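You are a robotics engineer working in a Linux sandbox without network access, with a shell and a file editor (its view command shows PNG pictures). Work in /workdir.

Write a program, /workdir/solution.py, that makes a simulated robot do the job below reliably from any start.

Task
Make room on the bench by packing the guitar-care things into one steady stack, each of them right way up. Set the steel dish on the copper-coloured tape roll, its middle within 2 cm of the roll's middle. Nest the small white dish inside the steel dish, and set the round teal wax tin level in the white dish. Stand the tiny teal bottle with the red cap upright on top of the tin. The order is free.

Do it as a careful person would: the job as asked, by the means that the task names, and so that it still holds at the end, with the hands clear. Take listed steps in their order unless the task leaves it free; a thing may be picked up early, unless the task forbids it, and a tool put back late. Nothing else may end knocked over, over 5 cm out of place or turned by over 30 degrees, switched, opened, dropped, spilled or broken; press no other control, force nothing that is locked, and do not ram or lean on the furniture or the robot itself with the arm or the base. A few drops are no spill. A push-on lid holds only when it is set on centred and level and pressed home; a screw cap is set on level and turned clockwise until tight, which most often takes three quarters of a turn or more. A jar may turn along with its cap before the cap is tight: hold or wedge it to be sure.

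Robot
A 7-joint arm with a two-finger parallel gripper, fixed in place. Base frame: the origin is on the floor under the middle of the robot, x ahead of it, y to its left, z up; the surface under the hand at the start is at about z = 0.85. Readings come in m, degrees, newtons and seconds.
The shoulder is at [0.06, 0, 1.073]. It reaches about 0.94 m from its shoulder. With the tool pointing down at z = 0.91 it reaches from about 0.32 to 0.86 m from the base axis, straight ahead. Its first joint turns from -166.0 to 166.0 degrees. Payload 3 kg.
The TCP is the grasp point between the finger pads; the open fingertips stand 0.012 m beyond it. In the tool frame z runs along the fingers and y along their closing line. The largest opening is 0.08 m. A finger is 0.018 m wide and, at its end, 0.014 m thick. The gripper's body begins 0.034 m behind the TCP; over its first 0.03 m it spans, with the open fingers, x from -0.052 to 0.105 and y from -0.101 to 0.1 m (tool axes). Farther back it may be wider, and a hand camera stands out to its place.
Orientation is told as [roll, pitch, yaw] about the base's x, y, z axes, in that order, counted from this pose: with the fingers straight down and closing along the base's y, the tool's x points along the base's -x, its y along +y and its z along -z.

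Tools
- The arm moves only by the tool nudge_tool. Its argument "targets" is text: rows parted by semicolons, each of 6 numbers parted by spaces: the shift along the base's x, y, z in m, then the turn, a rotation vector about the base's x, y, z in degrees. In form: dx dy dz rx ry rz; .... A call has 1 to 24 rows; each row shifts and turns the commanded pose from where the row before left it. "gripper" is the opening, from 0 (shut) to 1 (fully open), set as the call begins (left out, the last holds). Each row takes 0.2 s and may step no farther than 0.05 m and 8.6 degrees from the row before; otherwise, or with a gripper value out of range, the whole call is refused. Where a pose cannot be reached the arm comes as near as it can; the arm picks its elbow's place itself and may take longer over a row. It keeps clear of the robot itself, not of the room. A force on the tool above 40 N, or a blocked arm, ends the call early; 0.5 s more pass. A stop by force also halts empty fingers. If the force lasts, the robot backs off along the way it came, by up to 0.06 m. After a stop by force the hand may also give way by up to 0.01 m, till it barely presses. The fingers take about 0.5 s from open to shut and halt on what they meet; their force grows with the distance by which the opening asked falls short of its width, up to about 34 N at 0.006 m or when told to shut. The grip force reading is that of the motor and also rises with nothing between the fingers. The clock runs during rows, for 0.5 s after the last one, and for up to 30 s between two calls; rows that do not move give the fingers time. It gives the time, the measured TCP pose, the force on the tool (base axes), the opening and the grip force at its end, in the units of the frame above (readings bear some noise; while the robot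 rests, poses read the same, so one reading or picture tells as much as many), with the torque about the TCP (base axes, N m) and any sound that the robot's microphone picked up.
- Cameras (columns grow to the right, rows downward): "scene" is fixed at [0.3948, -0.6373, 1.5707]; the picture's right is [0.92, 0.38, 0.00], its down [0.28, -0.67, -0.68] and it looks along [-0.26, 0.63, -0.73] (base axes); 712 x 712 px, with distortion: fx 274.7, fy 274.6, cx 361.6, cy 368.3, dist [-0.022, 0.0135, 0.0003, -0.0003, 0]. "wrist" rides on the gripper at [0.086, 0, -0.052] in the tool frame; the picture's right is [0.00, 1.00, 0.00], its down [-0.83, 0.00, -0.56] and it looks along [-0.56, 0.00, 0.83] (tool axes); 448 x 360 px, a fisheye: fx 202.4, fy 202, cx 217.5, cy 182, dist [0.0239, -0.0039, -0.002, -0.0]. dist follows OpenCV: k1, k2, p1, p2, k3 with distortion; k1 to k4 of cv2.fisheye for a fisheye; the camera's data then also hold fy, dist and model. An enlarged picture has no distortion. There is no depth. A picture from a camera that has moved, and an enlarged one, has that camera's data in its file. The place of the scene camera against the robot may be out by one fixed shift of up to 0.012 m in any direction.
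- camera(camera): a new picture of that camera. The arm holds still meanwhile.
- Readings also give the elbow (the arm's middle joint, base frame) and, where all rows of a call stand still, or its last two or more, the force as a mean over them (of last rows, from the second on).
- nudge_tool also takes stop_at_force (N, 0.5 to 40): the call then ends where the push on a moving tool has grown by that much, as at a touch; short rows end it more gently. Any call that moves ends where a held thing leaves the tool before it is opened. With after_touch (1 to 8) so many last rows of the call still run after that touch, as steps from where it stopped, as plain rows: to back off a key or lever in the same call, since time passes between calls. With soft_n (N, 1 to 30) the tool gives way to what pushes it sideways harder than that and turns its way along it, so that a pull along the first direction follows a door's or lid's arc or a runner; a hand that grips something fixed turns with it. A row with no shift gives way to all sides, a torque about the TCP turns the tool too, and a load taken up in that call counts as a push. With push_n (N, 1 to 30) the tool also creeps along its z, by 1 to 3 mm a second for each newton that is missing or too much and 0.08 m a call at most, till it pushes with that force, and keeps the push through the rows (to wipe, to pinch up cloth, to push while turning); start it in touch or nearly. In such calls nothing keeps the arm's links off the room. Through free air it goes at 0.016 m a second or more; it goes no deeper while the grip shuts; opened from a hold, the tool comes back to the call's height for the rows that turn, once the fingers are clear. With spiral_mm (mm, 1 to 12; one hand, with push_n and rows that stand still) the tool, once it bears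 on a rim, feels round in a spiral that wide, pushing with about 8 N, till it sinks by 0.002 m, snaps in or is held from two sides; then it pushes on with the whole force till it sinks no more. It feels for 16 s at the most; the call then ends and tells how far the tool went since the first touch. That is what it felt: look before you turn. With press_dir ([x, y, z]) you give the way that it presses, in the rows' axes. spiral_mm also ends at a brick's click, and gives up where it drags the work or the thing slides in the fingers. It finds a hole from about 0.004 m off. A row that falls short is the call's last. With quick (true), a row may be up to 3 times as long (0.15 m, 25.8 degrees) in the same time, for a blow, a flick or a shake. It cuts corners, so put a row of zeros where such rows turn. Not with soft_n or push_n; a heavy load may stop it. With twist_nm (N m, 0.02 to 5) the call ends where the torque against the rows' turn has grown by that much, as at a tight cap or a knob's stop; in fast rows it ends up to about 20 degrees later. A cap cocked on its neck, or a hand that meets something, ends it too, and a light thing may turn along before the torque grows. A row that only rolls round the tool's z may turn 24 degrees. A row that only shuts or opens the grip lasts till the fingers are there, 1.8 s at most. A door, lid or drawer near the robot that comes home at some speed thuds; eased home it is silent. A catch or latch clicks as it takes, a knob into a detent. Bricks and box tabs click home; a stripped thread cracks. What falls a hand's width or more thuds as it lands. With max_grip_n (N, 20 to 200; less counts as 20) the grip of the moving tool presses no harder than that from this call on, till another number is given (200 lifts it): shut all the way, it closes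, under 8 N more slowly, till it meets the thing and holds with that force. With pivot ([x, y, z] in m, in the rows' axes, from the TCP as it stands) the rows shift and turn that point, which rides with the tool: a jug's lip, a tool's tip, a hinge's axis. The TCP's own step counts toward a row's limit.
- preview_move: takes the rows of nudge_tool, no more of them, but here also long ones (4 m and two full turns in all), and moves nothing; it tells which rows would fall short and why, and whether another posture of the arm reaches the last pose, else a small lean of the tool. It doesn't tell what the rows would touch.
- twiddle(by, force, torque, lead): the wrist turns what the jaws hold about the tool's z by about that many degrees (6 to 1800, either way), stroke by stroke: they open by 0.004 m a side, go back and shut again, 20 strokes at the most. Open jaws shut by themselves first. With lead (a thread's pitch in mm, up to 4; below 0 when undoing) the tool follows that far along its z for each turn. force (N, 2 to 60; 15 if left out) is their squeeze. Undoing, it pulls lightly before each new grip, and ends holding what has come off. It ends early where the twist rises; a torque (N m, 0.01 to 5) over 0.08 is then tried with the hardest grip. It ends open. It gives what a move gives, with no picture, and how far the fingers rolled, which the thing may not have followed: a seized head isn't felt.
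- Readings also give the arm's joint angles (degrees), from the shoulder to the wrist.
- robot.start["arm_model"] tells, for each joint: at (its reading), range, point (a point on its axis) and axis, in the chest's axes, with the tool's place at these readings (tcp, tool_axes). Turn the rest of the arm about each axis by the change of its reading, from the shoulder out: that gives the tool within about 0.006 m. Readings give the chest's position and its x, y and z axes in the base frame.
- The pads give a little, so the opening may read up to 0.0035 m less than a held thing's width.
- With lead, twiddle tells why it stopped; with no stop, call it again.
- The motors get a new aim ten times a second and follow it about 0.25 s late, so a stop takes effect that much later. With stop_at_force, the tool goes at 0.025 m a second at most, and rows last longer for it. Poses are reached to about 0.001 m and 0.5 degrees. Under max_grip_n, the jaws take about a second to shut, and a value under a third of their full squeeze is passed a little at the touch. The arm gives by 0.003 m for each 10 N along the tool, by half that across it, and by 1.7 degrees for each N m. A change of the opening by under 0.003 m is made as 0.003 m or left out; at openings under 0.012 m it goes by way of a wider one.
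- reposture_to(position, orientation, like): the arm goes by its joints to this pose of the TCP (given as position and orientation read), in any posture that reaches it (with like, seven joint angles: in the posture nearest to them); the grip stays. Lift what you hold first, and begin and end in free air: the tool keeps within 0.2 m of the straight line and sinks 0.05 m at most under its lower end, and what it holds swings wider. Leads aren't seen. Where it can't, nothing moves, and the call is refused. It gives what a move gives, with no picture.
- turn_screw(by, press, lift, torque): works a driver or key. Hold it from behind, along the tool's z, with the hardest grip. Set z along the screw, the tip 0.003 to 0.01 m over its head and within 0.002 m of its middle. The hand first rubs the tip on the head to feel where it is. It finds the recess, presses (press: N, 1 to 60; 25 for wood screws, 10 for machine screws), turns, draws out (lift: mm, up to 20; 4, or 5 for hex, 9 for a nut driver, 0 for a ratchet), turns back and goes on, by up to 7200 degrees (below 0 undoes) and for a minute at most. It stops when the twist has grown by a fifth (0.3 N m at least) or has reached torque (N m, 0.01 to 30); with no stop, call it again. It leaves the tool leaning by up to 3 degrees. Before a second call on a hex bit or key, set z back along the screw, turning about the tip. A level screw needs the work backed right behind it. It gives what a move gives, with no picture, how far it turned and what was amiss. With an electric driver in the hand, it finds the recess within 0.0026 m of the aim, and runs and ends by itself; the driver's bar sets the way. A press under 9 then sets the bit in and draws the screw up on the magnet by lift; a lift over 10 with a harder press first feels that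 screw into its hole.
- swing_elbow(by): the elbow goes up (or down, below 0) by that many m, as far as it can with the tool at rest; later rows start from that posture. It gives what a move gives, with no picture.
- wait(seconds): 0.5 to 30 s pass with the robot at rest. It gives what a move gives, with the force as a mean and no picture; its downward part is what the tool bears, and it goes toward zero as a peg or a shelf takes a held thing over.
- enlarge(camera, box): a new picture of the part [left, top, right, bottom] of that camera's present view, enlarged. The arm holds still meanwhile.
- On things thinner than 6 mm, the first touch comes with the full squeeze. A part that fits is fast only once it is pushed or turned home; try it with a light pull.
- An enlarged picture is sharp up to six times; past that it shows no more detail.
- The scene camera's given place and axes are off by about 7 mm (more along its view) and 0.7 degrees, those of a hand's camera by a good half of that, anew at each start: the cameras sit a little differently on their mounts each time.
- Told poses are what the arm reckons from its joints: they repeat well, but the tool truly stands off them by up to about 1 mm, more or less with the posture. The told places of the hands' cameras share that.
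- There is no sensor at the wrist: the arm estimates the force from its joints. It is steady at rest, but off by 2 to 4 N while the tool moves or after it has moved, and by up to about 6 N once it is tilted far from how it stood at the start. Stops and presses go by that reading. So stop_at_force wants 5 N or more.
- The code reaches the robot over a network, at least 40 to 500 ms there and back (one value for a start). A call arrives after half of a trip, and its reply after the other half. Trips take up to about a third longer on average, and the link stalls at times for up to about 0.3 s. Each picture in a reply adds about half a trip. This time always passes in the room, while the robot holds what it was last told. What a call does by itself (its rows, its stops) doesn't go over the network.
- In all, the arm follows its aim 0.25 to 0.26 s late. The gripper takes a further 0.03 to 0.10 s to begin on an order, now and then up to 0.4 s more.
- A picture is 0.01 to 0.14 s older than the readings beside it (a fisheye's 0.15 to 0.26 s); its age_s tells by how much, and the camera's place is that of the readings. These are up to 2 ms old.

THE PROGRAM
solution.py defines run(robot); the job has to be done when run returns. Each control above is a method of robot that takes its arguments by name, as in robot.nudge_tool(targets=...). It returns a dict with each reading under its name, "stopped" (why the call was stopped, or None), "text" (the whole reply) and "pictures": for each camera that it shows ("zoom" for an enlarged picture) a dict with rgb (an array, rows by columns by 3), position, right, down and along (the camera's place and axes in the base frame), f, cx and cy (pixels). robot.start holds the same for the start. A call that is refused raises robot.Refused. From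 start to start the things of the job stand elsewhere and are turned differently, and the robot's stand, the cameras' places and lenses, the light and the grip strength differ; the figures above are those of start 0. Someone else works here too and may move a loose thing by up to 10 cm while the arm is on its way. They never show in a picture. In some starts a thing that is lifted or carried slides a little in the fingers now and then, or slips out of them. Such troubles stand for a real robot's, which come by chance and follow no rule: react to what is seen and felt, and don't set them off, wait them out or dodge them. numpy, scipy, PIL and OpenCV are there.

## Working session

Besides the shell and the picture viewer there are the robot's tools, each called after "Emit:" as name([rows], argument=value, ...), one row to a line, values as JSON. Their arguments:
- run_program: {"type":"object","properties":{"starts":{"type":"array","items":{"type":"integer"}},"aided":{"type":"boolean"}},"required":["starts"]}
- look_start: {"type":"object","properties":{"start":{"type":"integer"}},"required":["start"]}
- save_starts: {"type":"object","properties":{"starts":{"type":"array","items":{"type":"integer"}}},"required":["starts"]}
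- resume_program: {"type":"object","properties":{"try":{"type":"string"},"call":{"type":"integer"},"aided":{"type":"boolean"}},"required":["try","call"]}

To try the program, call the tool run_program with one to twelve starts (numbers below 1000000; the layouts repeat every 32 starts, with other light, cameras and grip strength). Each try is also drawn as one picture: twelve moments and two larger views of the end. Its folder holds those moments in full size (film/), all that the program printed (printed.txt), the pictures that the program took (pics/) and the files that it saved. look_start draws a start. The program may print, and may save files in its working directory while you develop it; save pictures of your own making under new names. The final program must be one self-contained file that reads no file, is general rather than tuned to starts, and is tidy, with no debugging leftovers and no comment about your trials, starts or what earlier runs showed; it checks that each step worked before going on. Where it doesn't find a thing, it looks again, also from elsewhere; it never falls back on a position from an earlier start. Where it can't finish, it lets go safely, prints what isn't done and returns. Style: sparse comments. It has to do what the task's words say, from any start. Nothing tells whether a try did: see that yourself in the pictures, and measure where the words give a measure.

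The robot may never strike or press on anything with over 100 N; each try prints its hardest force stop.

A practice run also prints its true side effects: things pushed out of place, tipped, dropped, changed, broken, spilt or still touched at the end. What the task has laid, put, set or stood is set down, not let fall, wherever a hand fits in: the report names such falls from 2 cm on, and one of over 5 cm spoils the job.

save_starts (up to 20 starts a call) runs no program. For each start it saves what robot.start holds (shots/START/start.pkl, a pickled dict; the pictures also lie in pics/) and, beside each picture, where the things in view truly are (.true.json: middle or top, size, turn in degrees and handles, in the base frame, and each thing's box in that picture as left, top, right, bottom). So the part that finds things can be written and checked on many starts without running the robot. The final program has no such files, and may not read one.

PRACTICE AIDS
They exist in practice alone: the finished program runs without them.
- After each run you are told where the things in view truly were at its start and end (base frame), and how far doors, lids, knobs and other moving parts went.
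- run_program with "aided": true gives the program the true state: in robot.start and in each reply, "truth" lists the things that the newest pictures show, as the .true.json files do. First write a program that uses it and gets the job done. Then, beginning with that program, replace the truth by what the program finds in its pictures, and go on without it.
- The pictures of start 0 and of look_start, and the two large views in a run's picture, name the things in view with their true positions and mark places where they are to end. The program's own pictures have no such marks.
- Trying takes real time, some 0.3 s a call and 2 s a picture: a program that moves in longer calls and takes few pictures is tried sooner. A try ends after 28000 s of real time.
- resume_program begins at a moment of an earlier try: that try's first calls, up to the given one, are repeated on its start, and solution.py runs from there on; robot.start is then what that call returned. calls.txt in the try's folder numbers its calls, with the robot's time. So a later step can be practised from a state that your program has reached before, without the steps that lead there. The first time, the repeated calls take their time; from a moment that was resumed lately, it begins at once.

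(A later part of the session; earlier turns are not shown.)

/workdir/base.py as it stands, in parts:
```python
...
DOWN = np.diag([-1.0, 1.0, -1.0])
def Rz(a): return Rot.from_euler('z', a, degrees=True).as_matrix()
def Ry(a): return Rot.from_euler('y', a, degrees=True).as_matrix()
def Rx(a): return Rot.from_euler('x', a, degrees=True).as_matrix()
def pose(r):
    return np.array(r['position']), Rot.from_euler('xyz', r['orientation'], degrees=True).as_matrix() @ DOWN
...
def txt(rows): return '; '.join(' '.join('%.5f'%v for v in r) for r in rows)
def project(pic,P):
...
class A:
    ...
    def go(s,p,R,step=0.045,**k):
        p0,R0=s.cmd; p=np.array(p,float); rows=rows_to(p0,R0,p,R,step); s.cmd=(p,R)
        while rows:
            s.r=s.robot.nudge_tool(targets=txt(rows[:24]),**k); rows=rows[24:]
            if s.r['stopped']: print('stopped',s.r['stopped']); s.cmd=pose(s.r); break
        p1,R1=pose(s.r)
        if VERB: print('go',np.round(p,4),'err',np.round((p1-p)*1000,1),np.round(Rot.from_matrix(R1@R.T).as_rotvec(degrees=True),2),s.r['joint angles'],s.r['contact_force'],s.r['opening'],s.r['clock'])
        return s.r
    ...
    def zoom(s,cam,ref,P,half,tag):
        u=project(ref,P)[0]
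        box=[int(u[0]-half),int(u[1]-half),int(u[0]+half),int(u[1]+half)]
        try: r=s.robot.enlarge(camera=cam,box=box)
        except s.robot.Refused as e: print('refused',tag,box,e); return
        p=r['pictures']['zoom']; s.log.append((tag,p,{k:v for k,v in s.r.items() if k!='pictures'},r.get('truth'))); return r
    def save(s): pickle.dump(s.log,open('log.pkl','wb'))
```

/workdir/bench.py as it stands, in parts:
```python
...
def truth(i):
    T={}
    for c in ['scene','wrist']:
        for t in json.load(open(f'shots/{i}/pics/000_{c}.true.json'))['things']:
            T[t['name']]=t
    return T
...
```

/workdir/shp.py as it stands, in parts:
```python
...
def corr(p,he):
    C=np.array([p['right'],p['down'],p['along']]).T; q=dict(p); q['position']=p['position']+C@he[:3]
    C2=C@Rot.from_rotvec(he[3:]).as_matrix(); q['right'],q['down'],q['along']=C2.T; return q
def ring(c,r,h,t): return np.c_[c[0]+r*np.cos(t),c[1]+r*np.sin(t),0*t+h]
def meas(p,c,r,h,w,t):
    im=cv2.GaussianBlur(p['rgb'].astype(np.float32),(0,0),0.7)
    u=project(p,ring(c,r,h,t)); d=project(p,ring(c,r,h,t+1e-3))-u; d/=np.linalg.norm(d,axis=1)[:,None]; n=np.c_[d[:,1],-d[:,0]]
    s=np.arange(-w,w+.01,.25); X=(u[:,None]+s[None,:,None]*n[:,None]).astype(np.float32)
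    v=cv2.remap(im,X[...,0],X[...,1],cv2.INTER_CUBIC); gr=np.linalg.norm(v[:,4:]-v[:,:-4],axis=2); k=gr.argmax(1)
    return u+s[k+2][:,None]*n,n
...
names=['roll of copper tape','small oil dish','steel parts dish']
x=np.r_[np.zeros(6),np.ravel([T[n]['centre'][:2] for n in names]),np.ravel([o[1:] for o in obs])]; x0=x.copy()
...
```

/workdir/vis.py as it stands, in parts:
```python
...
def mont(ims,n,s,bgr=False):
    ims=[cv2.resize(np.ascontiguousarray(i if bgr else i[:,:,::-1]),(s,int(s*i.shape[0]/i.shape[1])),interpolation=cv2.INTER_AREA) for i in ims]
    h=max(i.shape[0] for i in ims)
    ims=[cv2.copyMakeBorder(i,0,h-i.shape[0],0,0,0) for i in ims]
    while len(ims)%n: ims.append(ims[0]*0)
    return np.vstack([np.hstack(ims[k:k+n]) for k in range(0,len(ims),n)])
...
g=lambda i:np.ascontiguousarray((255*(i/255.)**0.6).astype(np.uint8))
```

View /workdir/v/a.png

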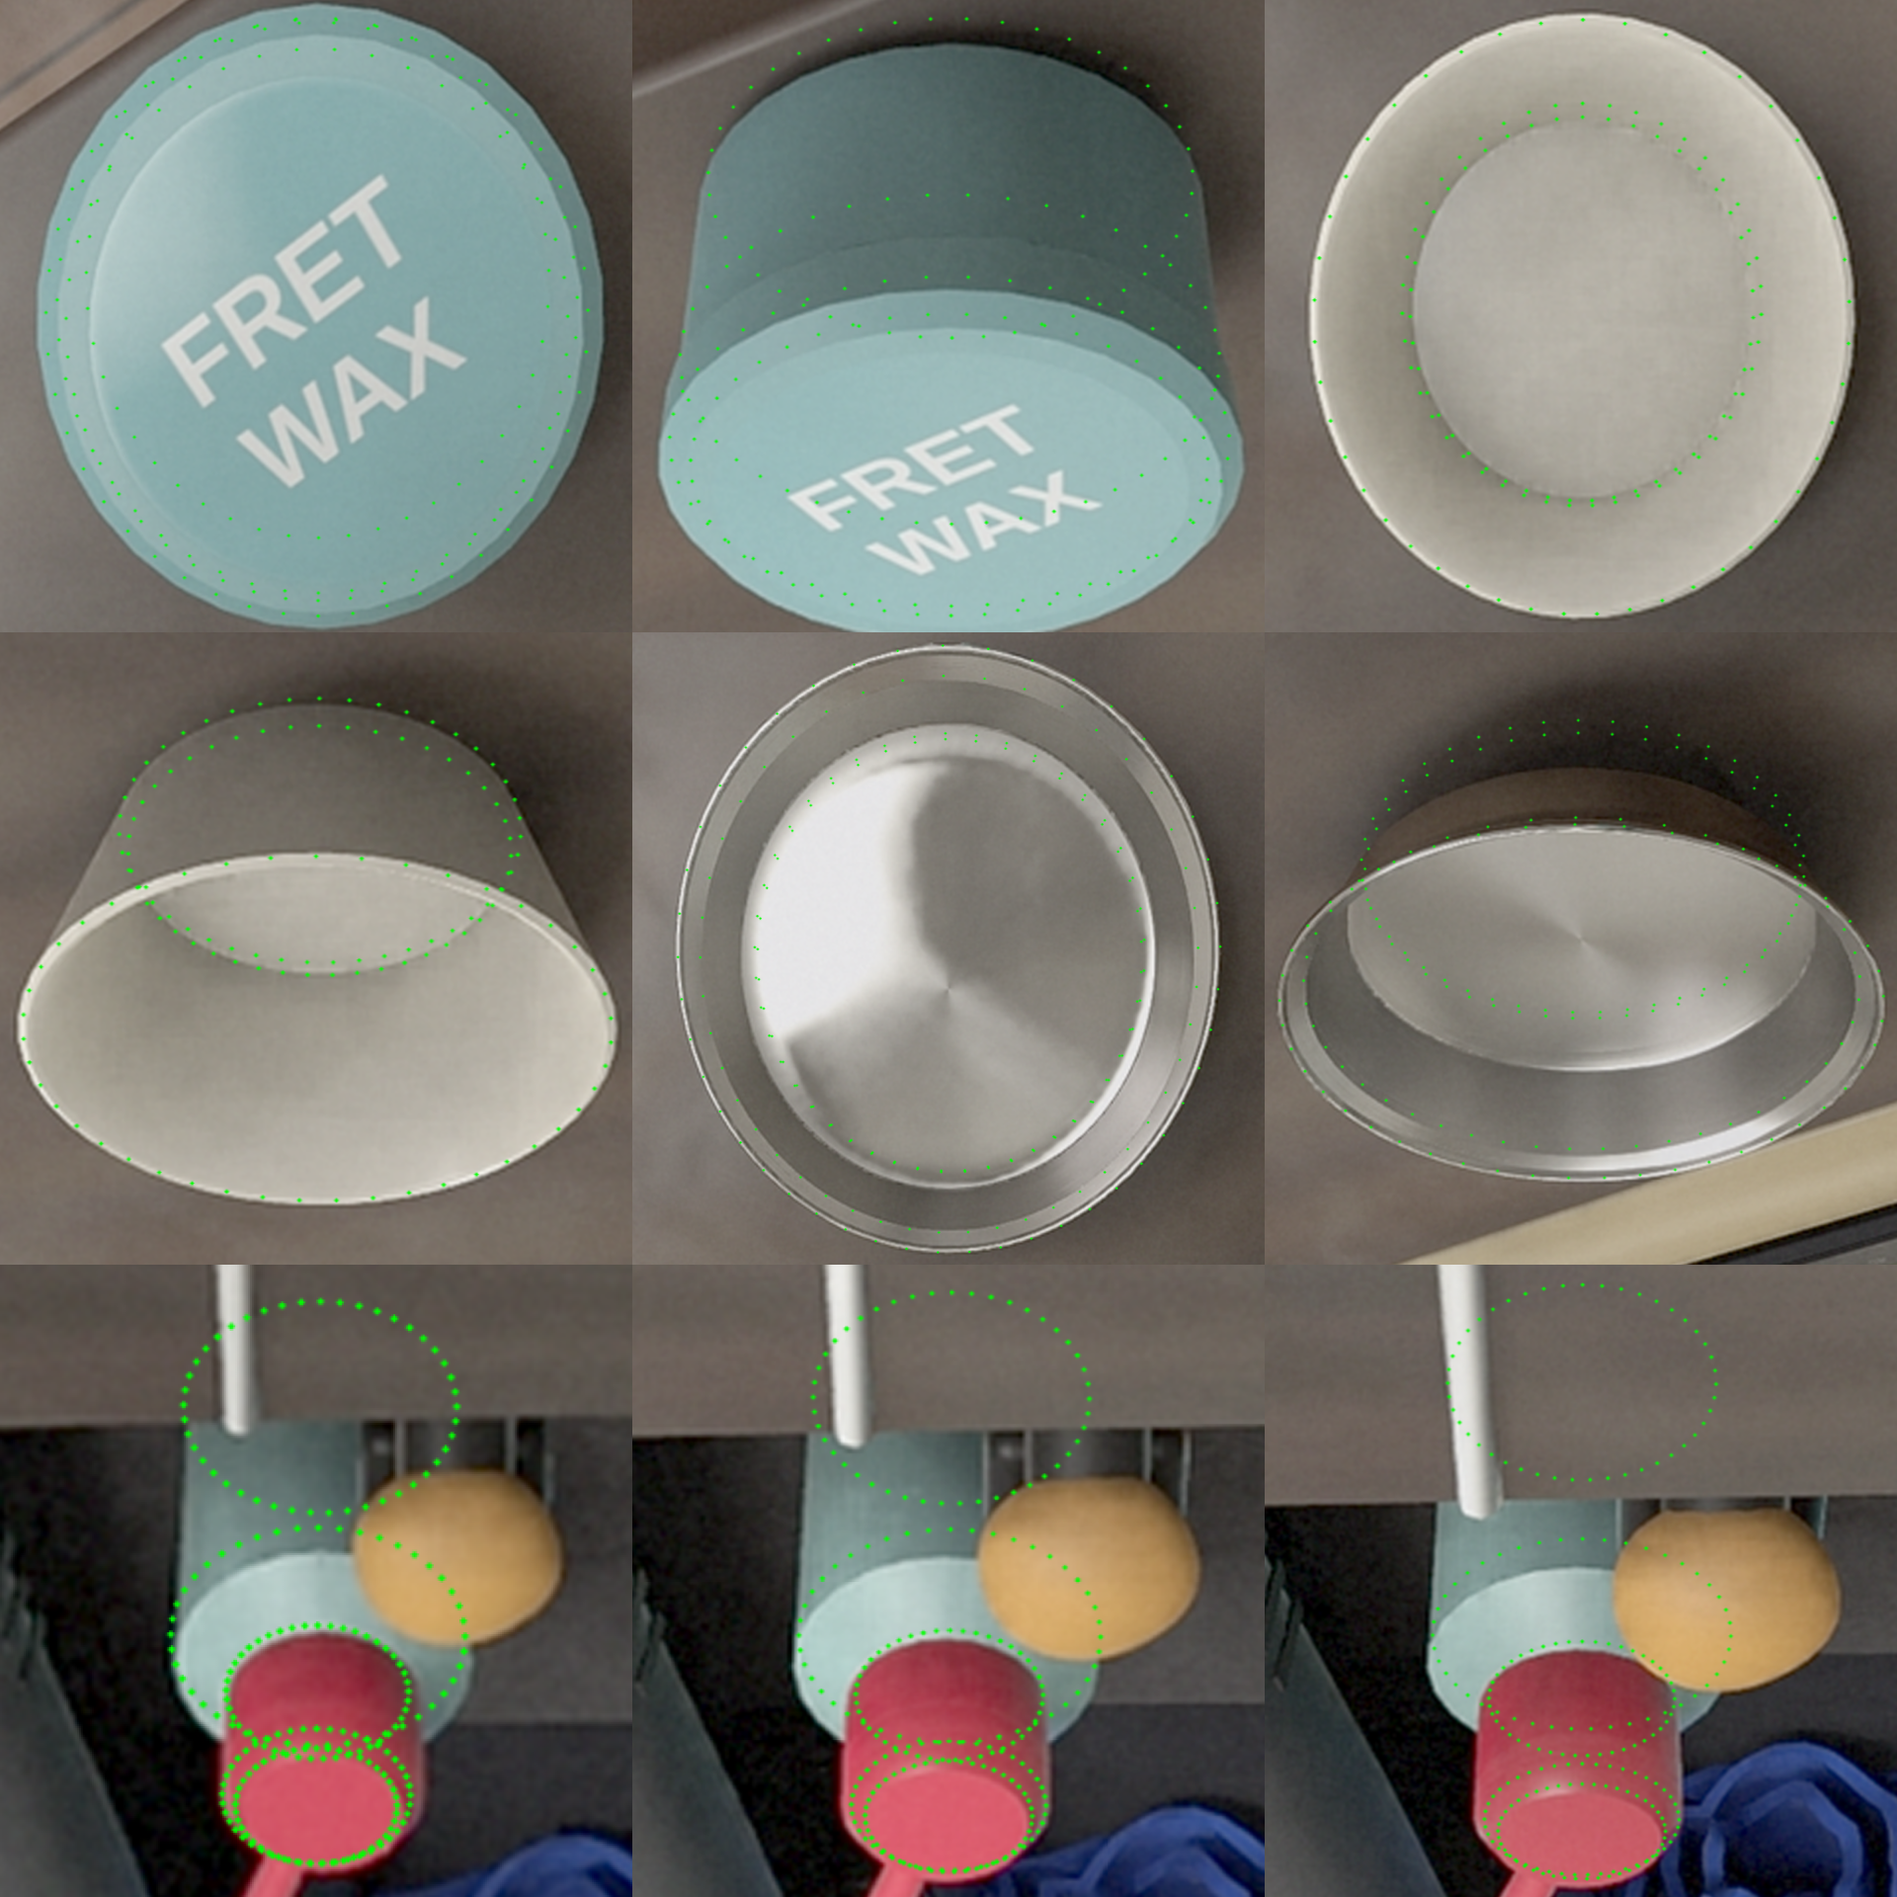

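```bash
cd /workdir; cat >> shp.py <<'E'
def fit(n,r,h,views=(0,1),arc=None,c=None,free=False,ws=(6,4,2,2)):
    V=[corr(p,he) for tag,p,_,_ in L if tag=='zoom '+n]; V=[V[i] for i in views]
    if c is None: c=x[6+2*names.index(n):][:2]
    y=np.array([r,h,c[0],c[1]]); y0=y.copy()
    for w in ws:
        M=[]
        for i,p in enumerate(V):
            d=p['position'][:2]-c; a=np.arctan2(d[1],d[0]); ar=arc[i] if arc else None
            tt=t if ar is None else a+np.radians(np.linspace(*ar,60))
            M.append((p,tt)+meas(p,y[2:],y[0],y[1],w,tt))
        f=lambda y:np.r_[np.concatenate([((project(p,ring(y[2:],y[0],y[1],tt))-u)*nn).sum(1) for p,tt,u,nn in M]),(y-y0)/[0.01,0.01,*[0.01 if free else 1e-5]*2]]
        y=least_squares(f,y,loss='cauchy',f_scale=0.5,x_scale=1e-3).x
    print(n,r,h,'->',np.round(y*1e3,1),np.round(np.median(abs(f(y))),2)); return y
fit('steel parts dish',0.0415,0.860,arc=[None,(110,250)])
fit('steel parts dish',0.047,0.877,arc=[None,(110,250)],ws=(2,2))
fit('steel parts dish',0.042,0.859,views=(1,),arc=[(-60,60)])
fit('small oil dish',0.0240,0.853,arc=[None,(120,240)],ws=(3,2,2))
fit('small oil dish',0.0255,0.850,views=(1,),arc=[(-70,70)],ws=(3,2,2))
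fit('small oil dish',0.0325,0.879,arc=[None,(-70,70)],ws=(1,1))
y=fit('wax tin',0.0245,0.878,c=np.array(T['wax tin']['centre'][:2]),free=True,ws=(8,6,4,2)); c=y[2:]
fit('wax tin',0.023,0.880,c=c,arc=[None,(-60,60)],ws=(4,3,2))
fit('wax tin',0.0235,0.852,c=c,views=(1,),arc=[(-70,70)])
fit('wax tin',0.024,0.873,c=c,views=(1,),arc=[(-60,60)],ws=(4,3,2))
cb=np.array(T['small oil bottle']['centre'][:2])
y=fit('bottle',0.0115,0.885,c=cb,views=(0,1,2),arc=[(-110,0)]*3,free=True)
y=fit('bottle',0.006,0.901,c=cb,views=(0,1,2),arc=[(-70,70)]*3,free=True,ws=(3,2,2))
E
python3 shp.py | tail -12
```

```text
steel parts dish 0.0415 0.86 -> [ 41.7 863.6 617.  104. ] 0.23
steel parts dish 0.047 0.877 -> [ 46.  877.9 617.1 104.1] 0.18
steel parts dish 0.042 0.859 -> [ 43.1 862.2 617.3 104.3] 0.13
small oil dish 0.024 0.853 -> [ 24.  853.  475.9 216.9] 0.01
small oil dish 0.0255 0.85 -> [ 26.  851.  475.9 216.9] 0.01
small oil dish 0.0325 0.879 -> [ 32.7 879.4 475.9 216.9] 0.22
wax tin 0.0245 0.878 -> [ 24.8 880.  437.8 104.2] 0.24
wax tin 0.023 0.88 -> [ 23.2 878.3 438.3 104.4] 0.25
wax tin 0.0235 0.852 -> [ 24.  853.8 437.8 104.2] 0.19
wax tin 0.024 0.873 -> [ 24.8 875.  437.8 104.2] 0.33
bottle 0.0115 0.885 -> [  8.5 902.2 638.5 560.4] 0.57
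bottle 0.006 0.901 -> [  6.7 903.  654.8 571.8] 0.65
```

```bash
cd /workdir; cat base.py > solution.py; cat >> solution.py <<'E'
VERB=False
NM=['roll of copper tape','steel parts dish','small oil dish','wax tin','small oil bottle']
def run(robot):
    a=A(robot); T={}
    def upd(r):
        for t in r.get('truth',[]): T[t['name']]=t
    upd(robot.start); sc=robot.start['pictures']['scene']
    def show(tag,n,half=25):
        r=robot.camera(camera='wrist'); upd(r); w=r['pictures']['wrist']; st={k:v for k,v in a.r.items() if k!='pictures'}
        a.log.append(('wrist '+tag,w,st,r['truth']))
        c=np.array(T[n]['centre'])
        r=a.zoom('scene',sc,c,half,'scene '+tag)
        if r: upd(r)
        p,R=pose(a.r)
        a.zoom('wrist',w,p+0.6*(c-p),85,'zoom '+tag)
        print(tag,a.r['position'],a.r['orientation'],'open',a.r['opening'],a.r['grip_force'],a.r['contact_force'],'|',T[n]['centre'],T[n]['tilt'],T[n]['foot_top_z'],a.r['stopped'],[k for k in a.r if 'sound' in k or 'hear' in k])
    def grip(w,**k):
        a.r=robot.nudge_tool(targets='0 0 0 0 0 0',gripper=w/0.08,**k); print(a.r['text'].replace('\n',' | ')[:330]) 
    def exact(p,R,**k):
        a.go(p,R,**k)
        p1,R1=pose(a.r); a.r=robot.nudge_tool(targets=txt([np.r_[p-p1,Rot.from_matrix(R@R1.T).as_rotvec(degrees=True)]]))
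    def az(c): return np.degrees(np.arctan2(c[1],c[0]-0.06))
    up=lambda p,z:np.r_[p[:2],z]
    tape=np.array(T[NM[0]]['centre'])
    # steel
    c=np.array(T[NM[1]]['centre']); al=20
    def spose(c,z0,yaw):
        R=Rz(yaw)@Rx(-al)@DOWN; e=Rz(yaw)@[0,1,0]
        tip=up(c,z0+0.018)+0.0438*e
        return tip-0.012*R[:,2],R
    p,R=spose(c,0.85,az(c)); print(R[:,2],p-c)
    a.go(up(p,1.0),R,gripper=0.026/0.08); print(a.r['joint angles']); a.r=robot.swing_elbow(by=0.2); print(a.r['text']); 
    exact(p-0.03*R[:,2],R); a.go(p,R,stop_at_force=8); show('steel at',NM[1])
    grip(0); show('steel shut',NM[1])
    a.go(up(p,p[2]+0.06),R); show('steel up',NM[1])
    q,R2=spose(tape,0.863,az(tape)); exact(up(q,q[2]+0.05),R2); show('steel over',NM[1])
    a.go(up(q,q[2]-0.006),R2,stop_at_force=6); print(a.r['text']); show('steel down',NM[1])
    grip(0.02); p,R=pose(a.r); a.go(p-0.04*R[:,2],R); a.go(up(p,1.0),R); show('steel left',NM[1])
    for n,below,w,wo in [(NM[2],NM[1],0.08,0.08),(NM[3],NM[2],0.07,0.056)]:
        c=np.array(T[n]['centre']); R=Rz(az(c))@DOWN; top=T[n]['foot_top_z'][1]; p=up(c,top-0.009+0.012)
        a.go(up(c,1.0),R,gripper=w/0.08); exact(up(p,p[2]+0.025),R); a.go(p,R,stop_at_force=8); show(n+' at',n)
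        grip(0); show(n+' shut',n)
        a.go(up(p,0.96),R); show(n+' up',n)
        d=np.array(T[below]['centre']); R2=Rz(az(d))@DOWN; fl=T[below]['foot_top_z'][0]+(0.0136 if n==NM[2] else 0.003)
        exact(up(d,0.96),R2); exact(up(d,p[2]-0.85+fl+0.012),R2); show(n+' over',n)
        a.go(up(d,p[2]-0.85+fl-0.005),R2,stop_at_force=6); show(n+' down',n)
        grip(wo); p,R=pose(a.r); a.go(up(p,1.0),R); show(n+' left',n)
    n=NM[4]; c=np.array(T[n]['centre']); yaw=T[n]['yaw']+86; t=15
    R=Rz(yaw)@Ry(-t)@Rz(180)@DOWN; p=up(c,0.897)-0.006*R[:,2]
    a.go(up(pose(a.r)[0],1.1),Rz(az(tape)+90)@DOWN); a.go(np.array([0.33,0.35,1.1]),Rz(yaw+130)@DOWN); a.go(p-0.15*R[:,2],R,gripper=0.026/0.08); print(a.r['joint angles'])
    a.r=robot.swing_elbow(by=0.2); print(a.r['joint angles'])
    exact(p-0.03*R[:,2],R); show('bottle over',n); a.go(p,R,stop_at_force=6); show('bottle at',n)
    grip(0); show('bottle shut',n)
    a.go(up(p,0.99),R,stop_at_force=8); show('bottle up',n)
    d=np.array(T[NM[3]]['centre']); top=T[NM[3]]['foot_top_z'][1]
    R2=Rz(az(d)-90)@Ry(-t)@Rz(180)@DOWN; q=up(d,top+0.042)-0.006*R2[:,2]
    a.go(np.array([0.36,0.36,1.0]),R); exact(up(q,1.0),R2); exact(up(q,q[2]+0.01),R2); show('bottle over tin',n)
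    a.go(up(q,q[2]-0.005),R2,stop_at_force=5); show('bottle down',n)
    grip(0.03); p,R=pose(a.r); a.go(up(p,1.05),R); show('bottle left',n)
    a.save()
E
```

```text
(no output)
```

Emit:
run_program(starts=[25], aided=true)

```text
start 25: the program ran to its end; ended at 86 s after 131 calls; force stops 0; side effects: none; picture: runs/006_start25/film.png
truly, at the start (base frame, m): steel parts dish middle [0.323, 0.193, 0.865], turned 24.0 degrees; roll of copper tape middle [0.486, 0.128, 0.862], turned -97.0 degrees; small oil dish middle [0.084, 0.336, 0.864], turned -129.0 degrees; wax tin middle [0.247, 0.361, 0.865], turned 78.0 degrees; small oil bottle middle [0.479, 0.609, 0.878], turned -45.0 degrees; yellow duster middle [-0.019, 0.573, 0.851], its own corners [[-0.21, 0.575, 0.851], [-0.029, 0.388, 0.851], [0.162, 0.569, 0.851], [-0.019, 0.755, 0.851]], 100% lying open; stained rag middle [0.34, 0.547, 0.88], its own corners [[0.264, 0.6, 0.854], [0.361, 0.455, 0.855], [0.419, 0.5, 0.857], [0.334, 0.625, 0.853]], 71% lying open; low e tuning key middle [0.233, 0.675, 0.884], turned to 0.0 degrees (shut 0.0, open 360.0); a string tuning key middle [0.21, 0.703, 0.884], turned to 0.0 degrees (shut 0.0, open 360.0); d string tuning key middle [0.188, 0.731, 0.884], turned to 0.0 degrees (shut 0.0, open 360.0); neck rest middle [0.423, 0.567, 0.877], turned -45.0 degrees; truss rod wrench middle [0.454, 0.446, 0.858], turned -45.0 degrees; black bench mat middle [0.388, 0.648, 0.851], turned -45.0 degrees
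truly, at the end (base frame, m): steel parts dish middle [0.485, 0.13, 0.88], turned 5.0 degrees; roll of copper tape middle [0.486, 0.128, 0.862], turned -97.0 degrees; small oil dish middle [0.485, 0.131, 0.893], turned 163.0 degrees; wax tin middle [0.485, 0.131, 0.9], turned 33.0 degrees; small oil bottle middle [0.485, 0.131, 0.938], turned -159.0 degrees; low e string end middle [0.753, 0.151, 0.905]; a string end middle [0.755, 0.151, 0.905]; d string end middle [0.757, 0.152, 0.906]; electric guitar middle [0.538, 0.454, 0.885], turned -45.0 degrees; g string end middle [0.765, 0.15, 0.907]; b string end middle [0.768, 0.15, 0.907]; grey ruled work mat middle [0.59, 0.378, 0.854], turned -45.0 degrees; truss rod wrench middle [0.454, 0.446, 0.858], turned -45.0 degrees; pickup selector lever middle [0.794, 0.352, 0.988], turned to 0.0 degrees (shut -30.0, open 30.0); shim packet middle [0.609, 0.445, 0.858], turned -25.0 degrees; earth lead middle [0.805, 0.305, 0.916]
truly, parts that move: low e tuning key turns from 0 (shut) to 360 (open) degrees: 0 at the start, 0 to 0 on the way, 0 at the end; a string tuning key turns from 0 (shut) to 360 (open) degrees: 0 at the start, 0 to 0 on the way, 0 at the end; d string tuning key turns from 0 (shut) to 360 (open) degrees: 0 at the start, 0 to 0 on the way, 0 at the end; felt polishing wheel turns from 0 (shut) to 360 (open) degrees: -0 at the start, -0 to -0 on the way, -0 at the end; bass knob turns from 0 (shut) to 300 (open) degrees: 0 at the start, 0 to 0 on the way, 0 at the end; pickup selector lever turns from -30 (shut) to 30 (open) degrees: 0 at the start, 0 to 0 on the way, 0 at the end; rotary tool switch slides from 0 (shut) to 8 (open) mm: 0 at the start, 0 to 0 on the way, 0 at the end; fan rotor turns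 from 0 (shut) to 360 (open) degrees: -0 at the start, -0 to -0 on the way, -0 at the end
ol got []
clock: 53.1 | position: [0.4841, 0.131, 0.9201] | orientation: [-0.1, 0.1, 17.1] | contact_force: [1.2, 0.0, 0.7] | mean force: [0.98, 0.12, 1.03] | wrist_torque: [0.01, 0.14, -0.05] | opening: 0.056 | grip_force: 0.0 | joint angles: [44.9, -3.2, -27.9, 147.5, -2.7, 35.5, 2.1] | elbow: [0.1258, 0.012, 1.3931] | joints allow a tu
wax tin left [0.483, 0.1302, 1.0003] [-0.1, 0.0, 17.1] open 0.056 0.0 [0.0, 0.4, -0.4] | [0.485, 0.131, 0.9] 0 [0.885, 0.915] None []
[79.2, 22.0, -25.1, 98.9, 7.1, 46.8, -168.4]
[79.2, 22.0, -25.1, 99.0, 7.1, 46.7, -168.4]
bottle over [0.472, 0.6023, 0.9322] [-0.2, 14.9, -139.2] open 0.026 0.1 [-0.1, -0.2, -0.1] | [0.479, 0.609, 0.878] 0 [0.855, 0.901] None []
bottle at [0.4781, 0.6073, 0.9028] [-0.2, 14.9, -139.2] open 0.026 0.0 [0.1, -0.3, -0.9] | [0.479, 0.609, 0.878] 0 [0.855, 0.901] None []
clock: 69.5 | position: [0.478, 0.6074, 0.903] | orientation: [-0.2, 14.9, -139.2] | contact_force: [0.1, -0.1, -0.6] | mean force: [0.2, -0.14, -0.78] | wrist_torque: [0.02, 0.01, 0.07] | opening: 0.014 | grip_force: 27.2 | joint angles: [72.9, 39.4, -19.6, 93.6, 13.9, 34.9, -172.3] | elbow: [0.1631, 0.241, 1.2681] | joints all
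bottle shut [0.478, 0.6074, 0.903] [-0.2, 14.9, -139.2] open 0.014 27.2 [0.1, -0.1, -0.6] | [0.479, 0.609, 0.878] 1 [0.855, 0.901] None []
bottle up [0.4779, 0.6074, 0.9904] [-0.2, 14.9, -139.2] open 0.014 26.6 [-0.4, 0.5, -1.8] | [0.479, 0.609, 0.966] 1 [0.942, 0.989] None []
bottle over tin [0.4846, 0.1316, 0.9729] [0.2, 15.3, 107.2] open 0.014 27.6 [0.1, -0.2, 0.3] | [0.485, 0.13, 0.948] 0 [0.925, 0.971] None []
stopped stopped in row 1: the force on the tool changed by as much as was asked; the commanded pose now lies on the row's line, as far along as the tool got
bottle down [0.4849, 0.1323, 0.962] [0.2, 15.2, 107.2] open 0.014 26.7 [1.1, -0.7, 1.3] | [0.485, 0.131, 0.938] 0 [0.915, 0.961] stopped in row 1: the force on the tool changed by as much as was asked; the commanded pose now lies on the row's line, as far along as the tool got []
clock: 84.6 | position: [0.4848, 0.1323, 0.9621] | orientation: [0.2, 15.3, 107.2] | contact_force: [1.5, -0.9, 0.2] | mean force: [1.43, -0.85, 0.23] | wrist_torque: [0.07, 0.11, 0.04] | opening: 0.03 | grip_force: 0.1 | joint angles: [43.2, -7.6, -21.8, 144.2, -25.0, 47.0, -67.7] | elbow: [0.1061, 0.001, 1.396] | joints allow 
bottle left [0.4842, 0.1313, 1.0508] [0.1, 15.2, 107.2] open 0.03 0.0 [-0.4, -0.7, -1.2] | [0.485, 0.131, 0.938] 0 [0.915, 0.961] None []
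```

```bash
cd /workdir; grep -v '^clock: .*|' runs/006_start25/printed.txt | grep -v -e '^chest' -e '^elbow' -e '^joints allow' | cut -c1-260 | head -52; python3 -c "
from vis import *
L=pickle.load(open('runs/006_start25/log.pkl','rb'))
def lab(t,p):
    im=g(p['rgb']); cv2.putText(im,t,(5,30),0,im.shape[0]/600,(255,255,0),2); return im
keep=['steel shut','steel up','steel down','steel left','small oil dish up','small oil dish down','wax tin up','wax tin over','wax tin down','wax tin left','bottle at','bottle up','bottle over tin','bottle left']
S=[lab(t,p) for t,p,r,_ in L if t.startswith('scene') and t[6:] in keep]; Z=[lab(t,p) for t,p,r,_ in L if t.startswith('zoom') and t[5:] in keep]
cv2.imwrite('v/a.png',mont(S,5,330)); cv2.imwrite('v/b.png',mont(Z,5,380))
"
```

```text
[ 0.20234918 -0.27574007 -0.93969262] [-0.02834156  0.03862088  0.01427631]
[63.4, -30.7, -10.1, 158.9, -27.4, 61.4, 34.3]
clock: 2.9
position: [0.2939, 0.2316, 1.0001]
orientation: [-20.0, -0.1, 36.2]
contact_force: [0.2, 0.1, -0.3]
wrist_torque: [-0.02, 0.1, -0.09]
opening: 0.0263
grip_force: 0.1
joint angles: [63.4, -30.8, -9.9, 159.0, -27.6, 61.2, 34.6]
out of reach, approached as far as the arm can: row 1
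steel at [0.2948, 0.2317, 0.8793] [-20.0, -0.1, 36.1] open 0.0263 0.0 [-0.6, 0.1, 0.8] | [0.323, 0.193, 0.865] 0 [0.85, 0.88] None []
steel shut [0.295, 0.2312, 0.8798] [-20.4, -0.1, 36.5] open 0.0045 27.4 [2.7, -2.0, 1.9] | [0.323, 0.193, 0.865] 0 [0.85, 0.88] None []
steel up [0.2942, 0.2314, 0.9395] [-19.6, 0.1, 36.6] open 0.0045 27.5 [-0.2, 0.2, -3.7] | [0.322, 0.194, 0.922] 3 [0.904, 0.94] None []
steel over [0.4713, 0.1745, 0.9426] [-20.3, 0.1, 16.8] open 0.0045 26.8 [-1.1, -1.3, -4.0] | [0.485, 0.13, 0.926] 2 [0.908, 0.944] None []
stopped stopped in row 2: the force on the tool changed by as much as was asked; the commanded pose now lies on the row's line, as far along as the tool got
clock: 14.9
position: [0.4721, 0.1746, 0.8968]
orientation: [-20.5, 0.2, 16.8]
contact_force: [0.6, 0.5, -2.3]
wrist_torque: [-0.09, 0.08, 0.0]
opening: 0.0045
grip_force: 27.0
joint angles: [48.3, 3.5, -20.4, 143.4, -29.2, 41.5, 34.5]
stopped in row 2: the force on the tool changed by as much as was asked; the commanded pose now lies on the row's line, as far along as the tool got
steel down [0.4721, 0.1746, 0.8968] [-20.5, 0.2, 16.8] open 0.0045 27.0 [0.6, 0.5, -2.3] | [0.485, 0.13, 0.881] 1 [0.864, 0.898] stopped in row 2: the force on the tool changed by as much as was asked; the commanded pose now lies on the row's line, as far alon
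steel left [0.471, 0.1744, 0.9992] [-20.0, 0.3, 16.9] open 0.0204 0.0 [-0.6, -0.9, 0.9] | [0.485, 0.13, 0.88] 0 [0.865, 0.895] None []
small oil dish at [0.0844, 0.3367, 0.882] [0.3, -0.1, 85.8] open 0.0801 0.0 [1.2, -0.8, 1.9] | [0.084, 0.336, 0.864] 0 [0.85, 0.879] None []
small oil dish shut [0.0844, 0.3367, 0.8819] [0.3, -0.1, 85.8] open 0.0664 26.5 [0.8, -1.0, 2.0] | [0.084, 0.336, 0.864] 0 [0.85, 0.879] None []
small oil dish up [0.0847, 0.3362, 0.9592] [0.3, -0.1, 85.8] open 0.0664 27.0 [-0.1, -0.9, -1.0] | [0.085, 0.335, 0.942] 0 [0.927, 0.956] None []
small oil dish over [0.4843, 0.1304, 0.9215] [-0.2, -0.1, 16.8] open 0.0664 26.9 [1.8, 0.1, 1.0] | [0.484, 0.13, 0.904] 0 [0.889, 0.919] None []
stopped stopped in row 1: the force on the tool changed by as much as was asked; the commanded pose now lies on the row's line, as far along as the tool got
small oil dish down [0.4848, 0.1307, 0.9108] [-0.1, -0.1, 17.2] open 0.0664 26.4 [0.5, -0.1, 1.4] | [0.484, 0.13, 0.893] 0 [0.879, 0.908] stopped in row 1: the force on the tool changed by as much as was asked; the commanded pose now lies on the row's line, as
small oil dish left [0.484, 0.1299, 1.0006] [-0.1, -0.1, 17.2] open 0.0795 0.0 [0.9, 0.3, -1.1] | [0.484, 0.13, 0.893] 0 [0.879, 0.908] None []
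wax tin at [0.2469, 0.3606, 0.8826] [0.3, 0.2, 62.9] open 0.0694 0.0 [-0.4, 2.2, 0.7] | [0.247, 0.361, 0.865] 0 [0.85, 0.88] None []
wax tin shut [0.2472, 0.361, 0.8827] [0.3, 0.0, 62.9] open 0.047 27.4 [0.1, 0.9, -0.4] | [0.247, 0.361, 0.865] 0 [0.85, 0.88] None []
wax tin up [0.2469, 0.3602, 0.959] [0.3, 0.1, 62.9] open 0.047 27.3 [0.1, 0.2, -1.5] | [0.247, 0.361, 0.942] 0 [0.927, 0.957] None []
wax tin over [0.4847, 0.1305, 0.9262] [-0.2, 0.1, 17.1] open 0.047 26.9 [1.0, 0.2, -0.3] | [0.485, 0.131, 0.909] 0 [0.893, 0.924] None []
stopped stopped in row 1: the force on the tool changed by as much as was asked; the commanded pose now lies on the row's line, as far along as the tool got
wax tin down [0.4852, 0.1308, 0.9198] [-0.1, 0.1, 17.1] open 0.047 26.6 [0.0, 0.8, 1.9] | [0.485, 0.131, 0.902] 0 [0.887, 0.918] stopped in row 1: the force on the tool changed by as much as was asked; the commanded pose now lies on the row's line, as far alon
wax tin left [0.483, 0.1302, 1.0003] [-0.1, 0.0, 17.1] open 0.056 0.0 [0.0, 0.4, -0.4] | [0.485, 0.131, 0.9] 0 [0.885, 0.915] None []
[79.2, 22.0, -25.1, 98.9, 7.1, 46.8, -168.4]
[79.2, 22.0, -25.1, 99.0, 7.1, 46.7, -168.4]
bottle over [0.472, 0.6023, 0.9322] [-0.2, 14.9, -139.2] open 0.026 0.1 [-0.1, -0.2, -0.1] | [0.479, 0.609, 0.878] 0 [0.855, 0.901] None []
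bottle at [0.4781, 0.6073, 0.9028] [-0.2, 14.9, -139.2] open 0.026 0.0 [0.1, -0.3, -0.9] | [0.479, 0.609, 0.878] 0 [0.855, 0.901] None []
bottle shut [0.478, 0.6074, 0.903] [-0.2, 14.9, -139.2] open 0.014 27.2 [0.1, -0.1, -0.6] | [0.479, 0.609, 0.878] 1 [0.855, 0.901] None []
bottle up [0.4779, 0.6074, 0.9904] [-0.2, 14.9, -139.2] open 0.014 26.6 [-0.4, 0.5, -1.8] | [0.479, 0.609, 0.966] 1 [0.942, 0.989] None []
bottle over tin [0.4846, 0.1316, 0.9729] [0.2, 15.3, 107.2] open 0.014 27.6 [0.1, -0.2, 0.3] | [0.485, 0.13, 0.948] 0 [0.925, 0.971] None []
stopped stopped in row 1: the force on the tool changed by as much as was asked; the commanded pose now lies on the row's line, as far along as the tool got
bottle down [0.4849, 0.1323, 0.962] [0.2, 15.2, 107.2] open 0.014 26.7 [1.1, -0.7, 1.3] | [0.485, 0.131, 0.938] 0 [0.915, 0.961] stopped in row 1: the force on the tool changed by as much as was asked; the commanded pose now lies on the row's line, as far alon
bottle left [0.4842, 0.1313, 1.0508] [0.1, 15.2, 107.2] open 0.03 0.0 [-0.4, -0.7, -1.2] | [0.485, 0.131, 0.938] 0 [0.915, 0.961] None []
```

View /workdir/v/a.png

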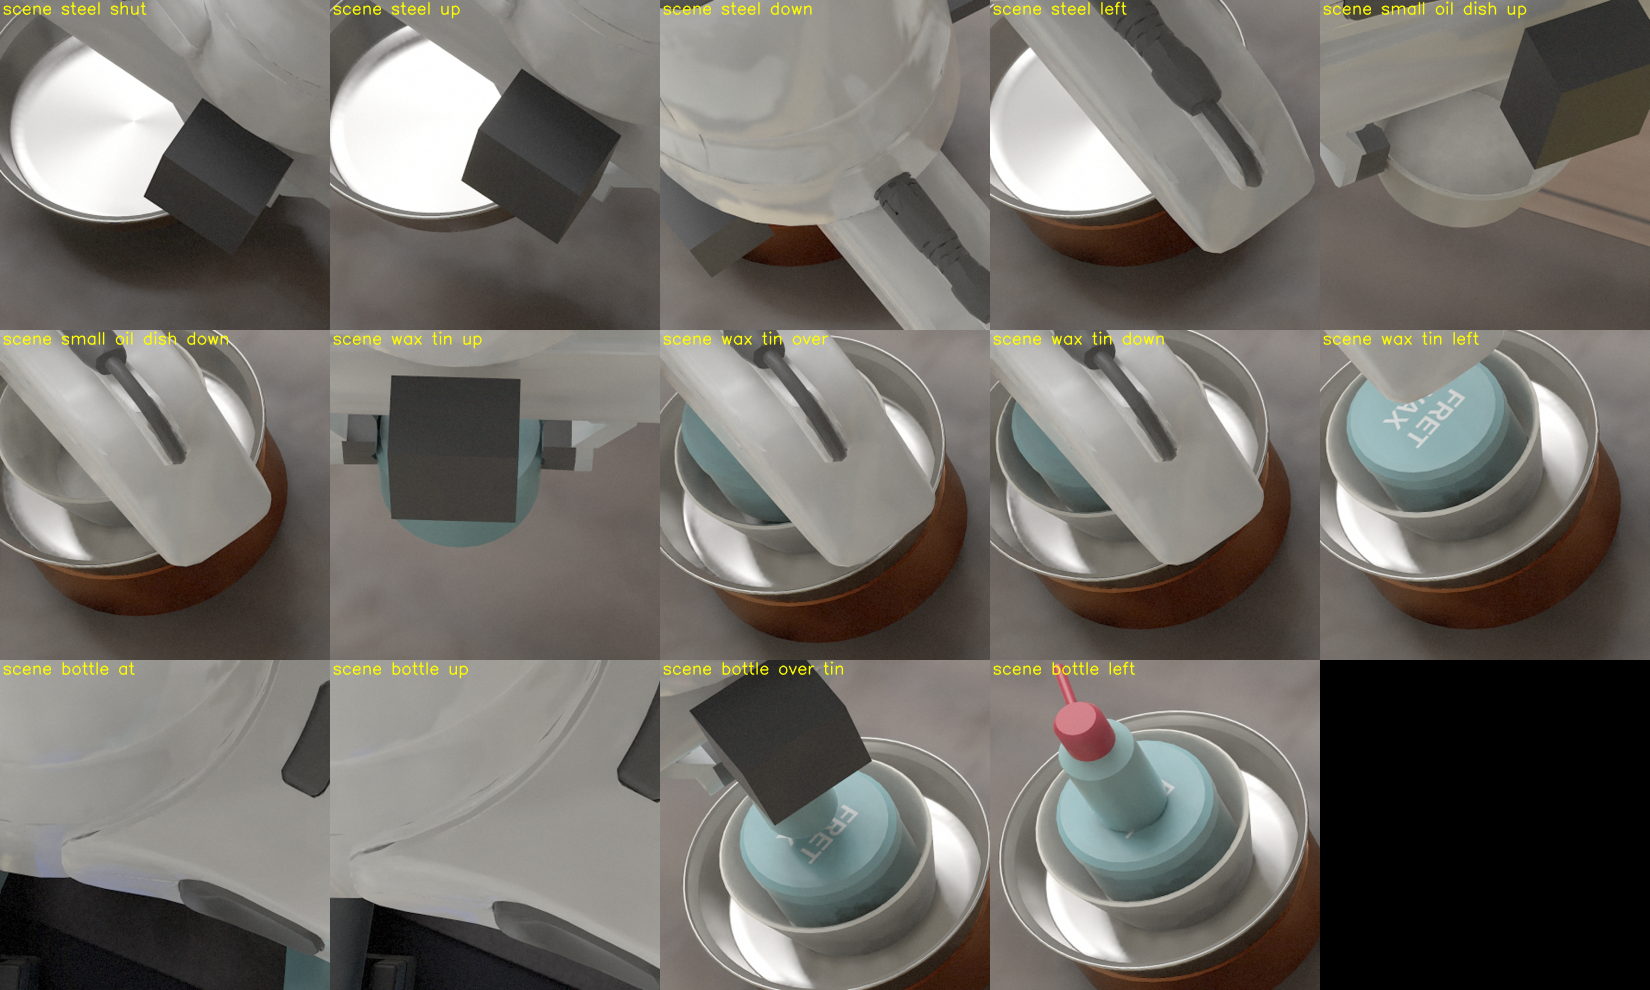

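View /workdir/v/b.png

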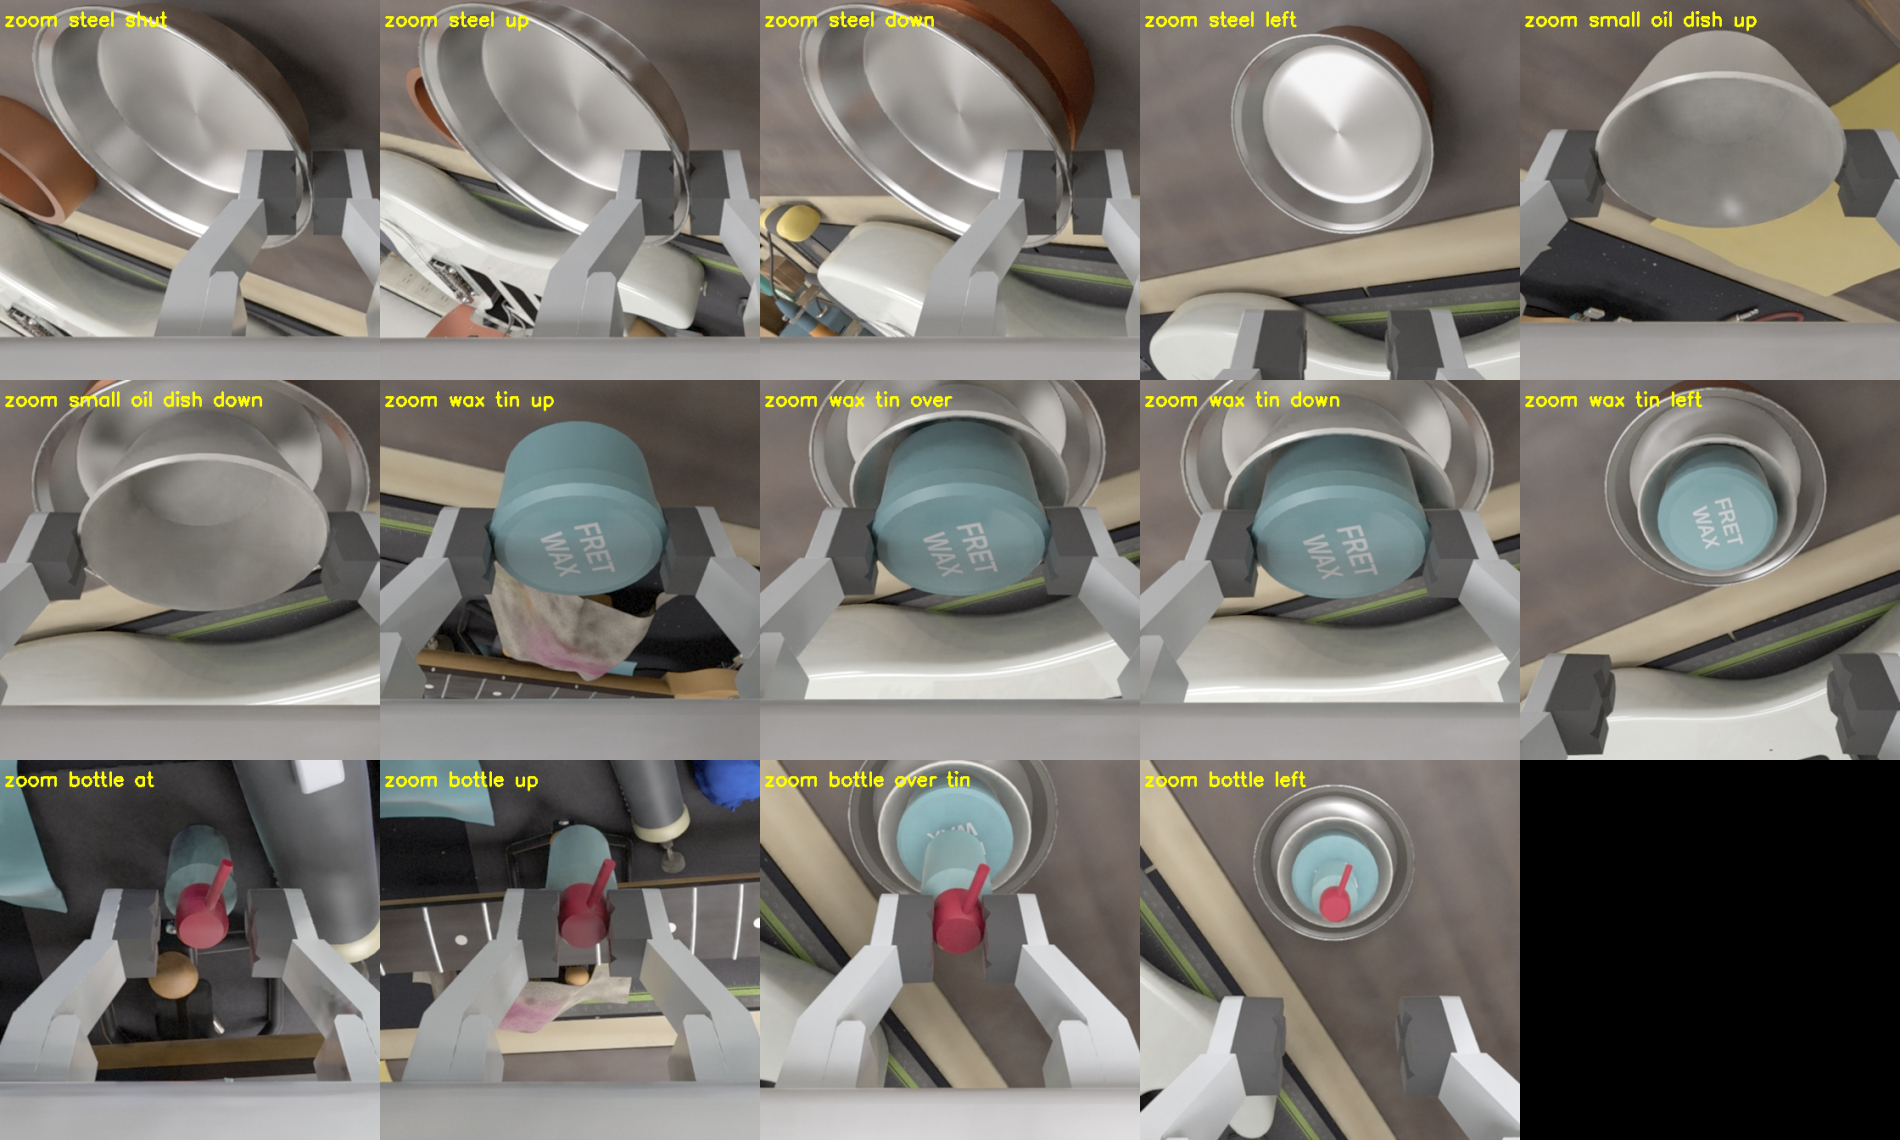

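Emit:
save_starts(starts=[32,33,34,35,36,37,38,39,40,41,42,43,44,45,46,47])

```text
shots/32: start.pkl, pics/000_scene.true.json, pics/000_wrist.true.json
shots/33: start.pkl, pics/000_scene.true.json, pics/000_wrist.true.json
shots/34: start.pkl, pics/000_scene.true.json, pics/000_wrist.true.json
shots/35: start.pkl, pics/000_scene.true.json, pics/000_wrist.true.json
shots/36: start.pkl, pics/000_scene.true.json, pics/000_wrist.true.json
shots/37: start.pkl, pics/000_scene.true.json, pics/000_wrist.true.json
shots/38: start.pkl, pics/000_scene.true.json, pics/000_wrist.true.json
shots/39: start.pkl, pics/000_scene.true.json, pics/000_wrist.true.json
shots/40: start.pkl, pics/000_scene.true.json, pics/000_wrist.true.json
shots/41: start.pkl, pics/000_scene.true.json, pics/000_wrist.true.json
shots/42: start.pkl, pics/000_scene.true.json, pics/000_wrist.true.json
shots/43: start.pkl, pics/000_scene.true.json, pics/000_wrist.true.json
shots/44: start.pkl, pics/000_scene.true.json, pics/000_wrist.true.json
shots/45: start.pkl, pics/000_scene.true.json, pics/000_wrist.true.json
shots/46: start.pkl, pics/000_scene.true.json, pics/000_wrist.true.json
shots/47: start.pkl, pics/000_scene.true.json, pics/000_wrist.true.json
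```

Emit:
save_starts(starts=[48,49,50,51,52,53,54,55,56,57,58,59,60,61,62,63])

```text
shots/48: start.pkl, pics/000_scene.true.json, pics/000_wrist.true.json
shots/49: start.pkl, pics/000_scene.true.json, pics/000_wrist.true.json
shots/50: start.pkl, pics/000_scene.true.json, pics/000_wrist.true.json
shots/51: start.pkl, pics/000_scene.true.json, pics/000_wrist.true.json
shots/52: start.pkl, pics/000_scene.true.json, pics/000_wrist.true.json
shots/53: start.pkl, pics/000_scene.true.json, pics/000_wrist.true.json
shots/54: start.pkl, pics/000_scene.true.json, pics/000_wrist.true.json
shots/55: start.pkl, pics/000_scene.true.json, pics/000_wrist.true.json
shots/56: start.pkl, pics/000_scene.true.json, pics/000_wrist.true.json
shots/57: start.pkl, pics/000_scene.true.json, pics/000_wrist.true.json
shots/58: start.pkl, pics/000_scene.true.json, pics/000_wrist.true.json
shots/59: start.pkl, pics/000_scene.true.json, pics/000_wrist.true.json
shots/60: start.pkl, pics/000_scene.true.json, pics/000_wrist.true.json
shots/61: start.pkl, pics/000_scene.true.json, pics/000_wrist.true.json
shots/62: start.pkl, pics/000_scene.true.json, pics/000_wrist.true.json
shots/63: start.pkl, pics/000_scene.true.json, pics/000_wrist.true.json
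```

```bash
cd /workdir; python3 - <<'E'
from vis import *
from bench import truth
import json
NM=['roll of copper tape','steel parts dish','small oil dish','wax tin','small oil bottle']
rows=[]
for n in NM:
    ims=[]
    for i in range(64):
        s=pickle.load(open(f'shots/{i}/start.pkl','rb')); p=s['pictures']['wrist']
        t=[t for t in json.load(open(f'shots/{i}/pics/000_wrist.true.json'))['things'] if t['name']==n]
        if not t: continue
        c=np.array(t[0]['centre']); z=t[0]['foot_top_z'][1]; a=np.linspace(-1,1,70)*(0.07 if 'bottle' not in n else 0.04)
        X,Y=np.meshgrid(c[0]+a,c[1]+a); u=project(p,np.c_[X.ravel(),Y.ravel(),0*X.ravel()+z]).reshape(70,70,2).astype(np.float32)
        ims.append(cv2.remap(p['rgb'],u[...,0],u[...,1],cv2.INTER_LINEAR))
    rows.append(mont(ims[:44],22,80))
cv2.imwrite('v/a.png',np.vstack(rows))
a,b=truth(1),truth(33); print([(a[n]['centre'],b[n]['centre']) for n in NM])
E
```

```text
[([0.415, -0.445, 0.862], [0.415, -0.445, 0.862]), ([0.383, -0.105, 0.865], [0.383, -0.105, 0.865]), ([0.52, 0.032, 0.864], [0.52, 0.032, 0.864]), ([0.543, -0.152, 0.865], [0.543, -0.152, 0.865]), ([0.819, 0.142, 0.878], [0.819, 0.142, 0.878])]
```

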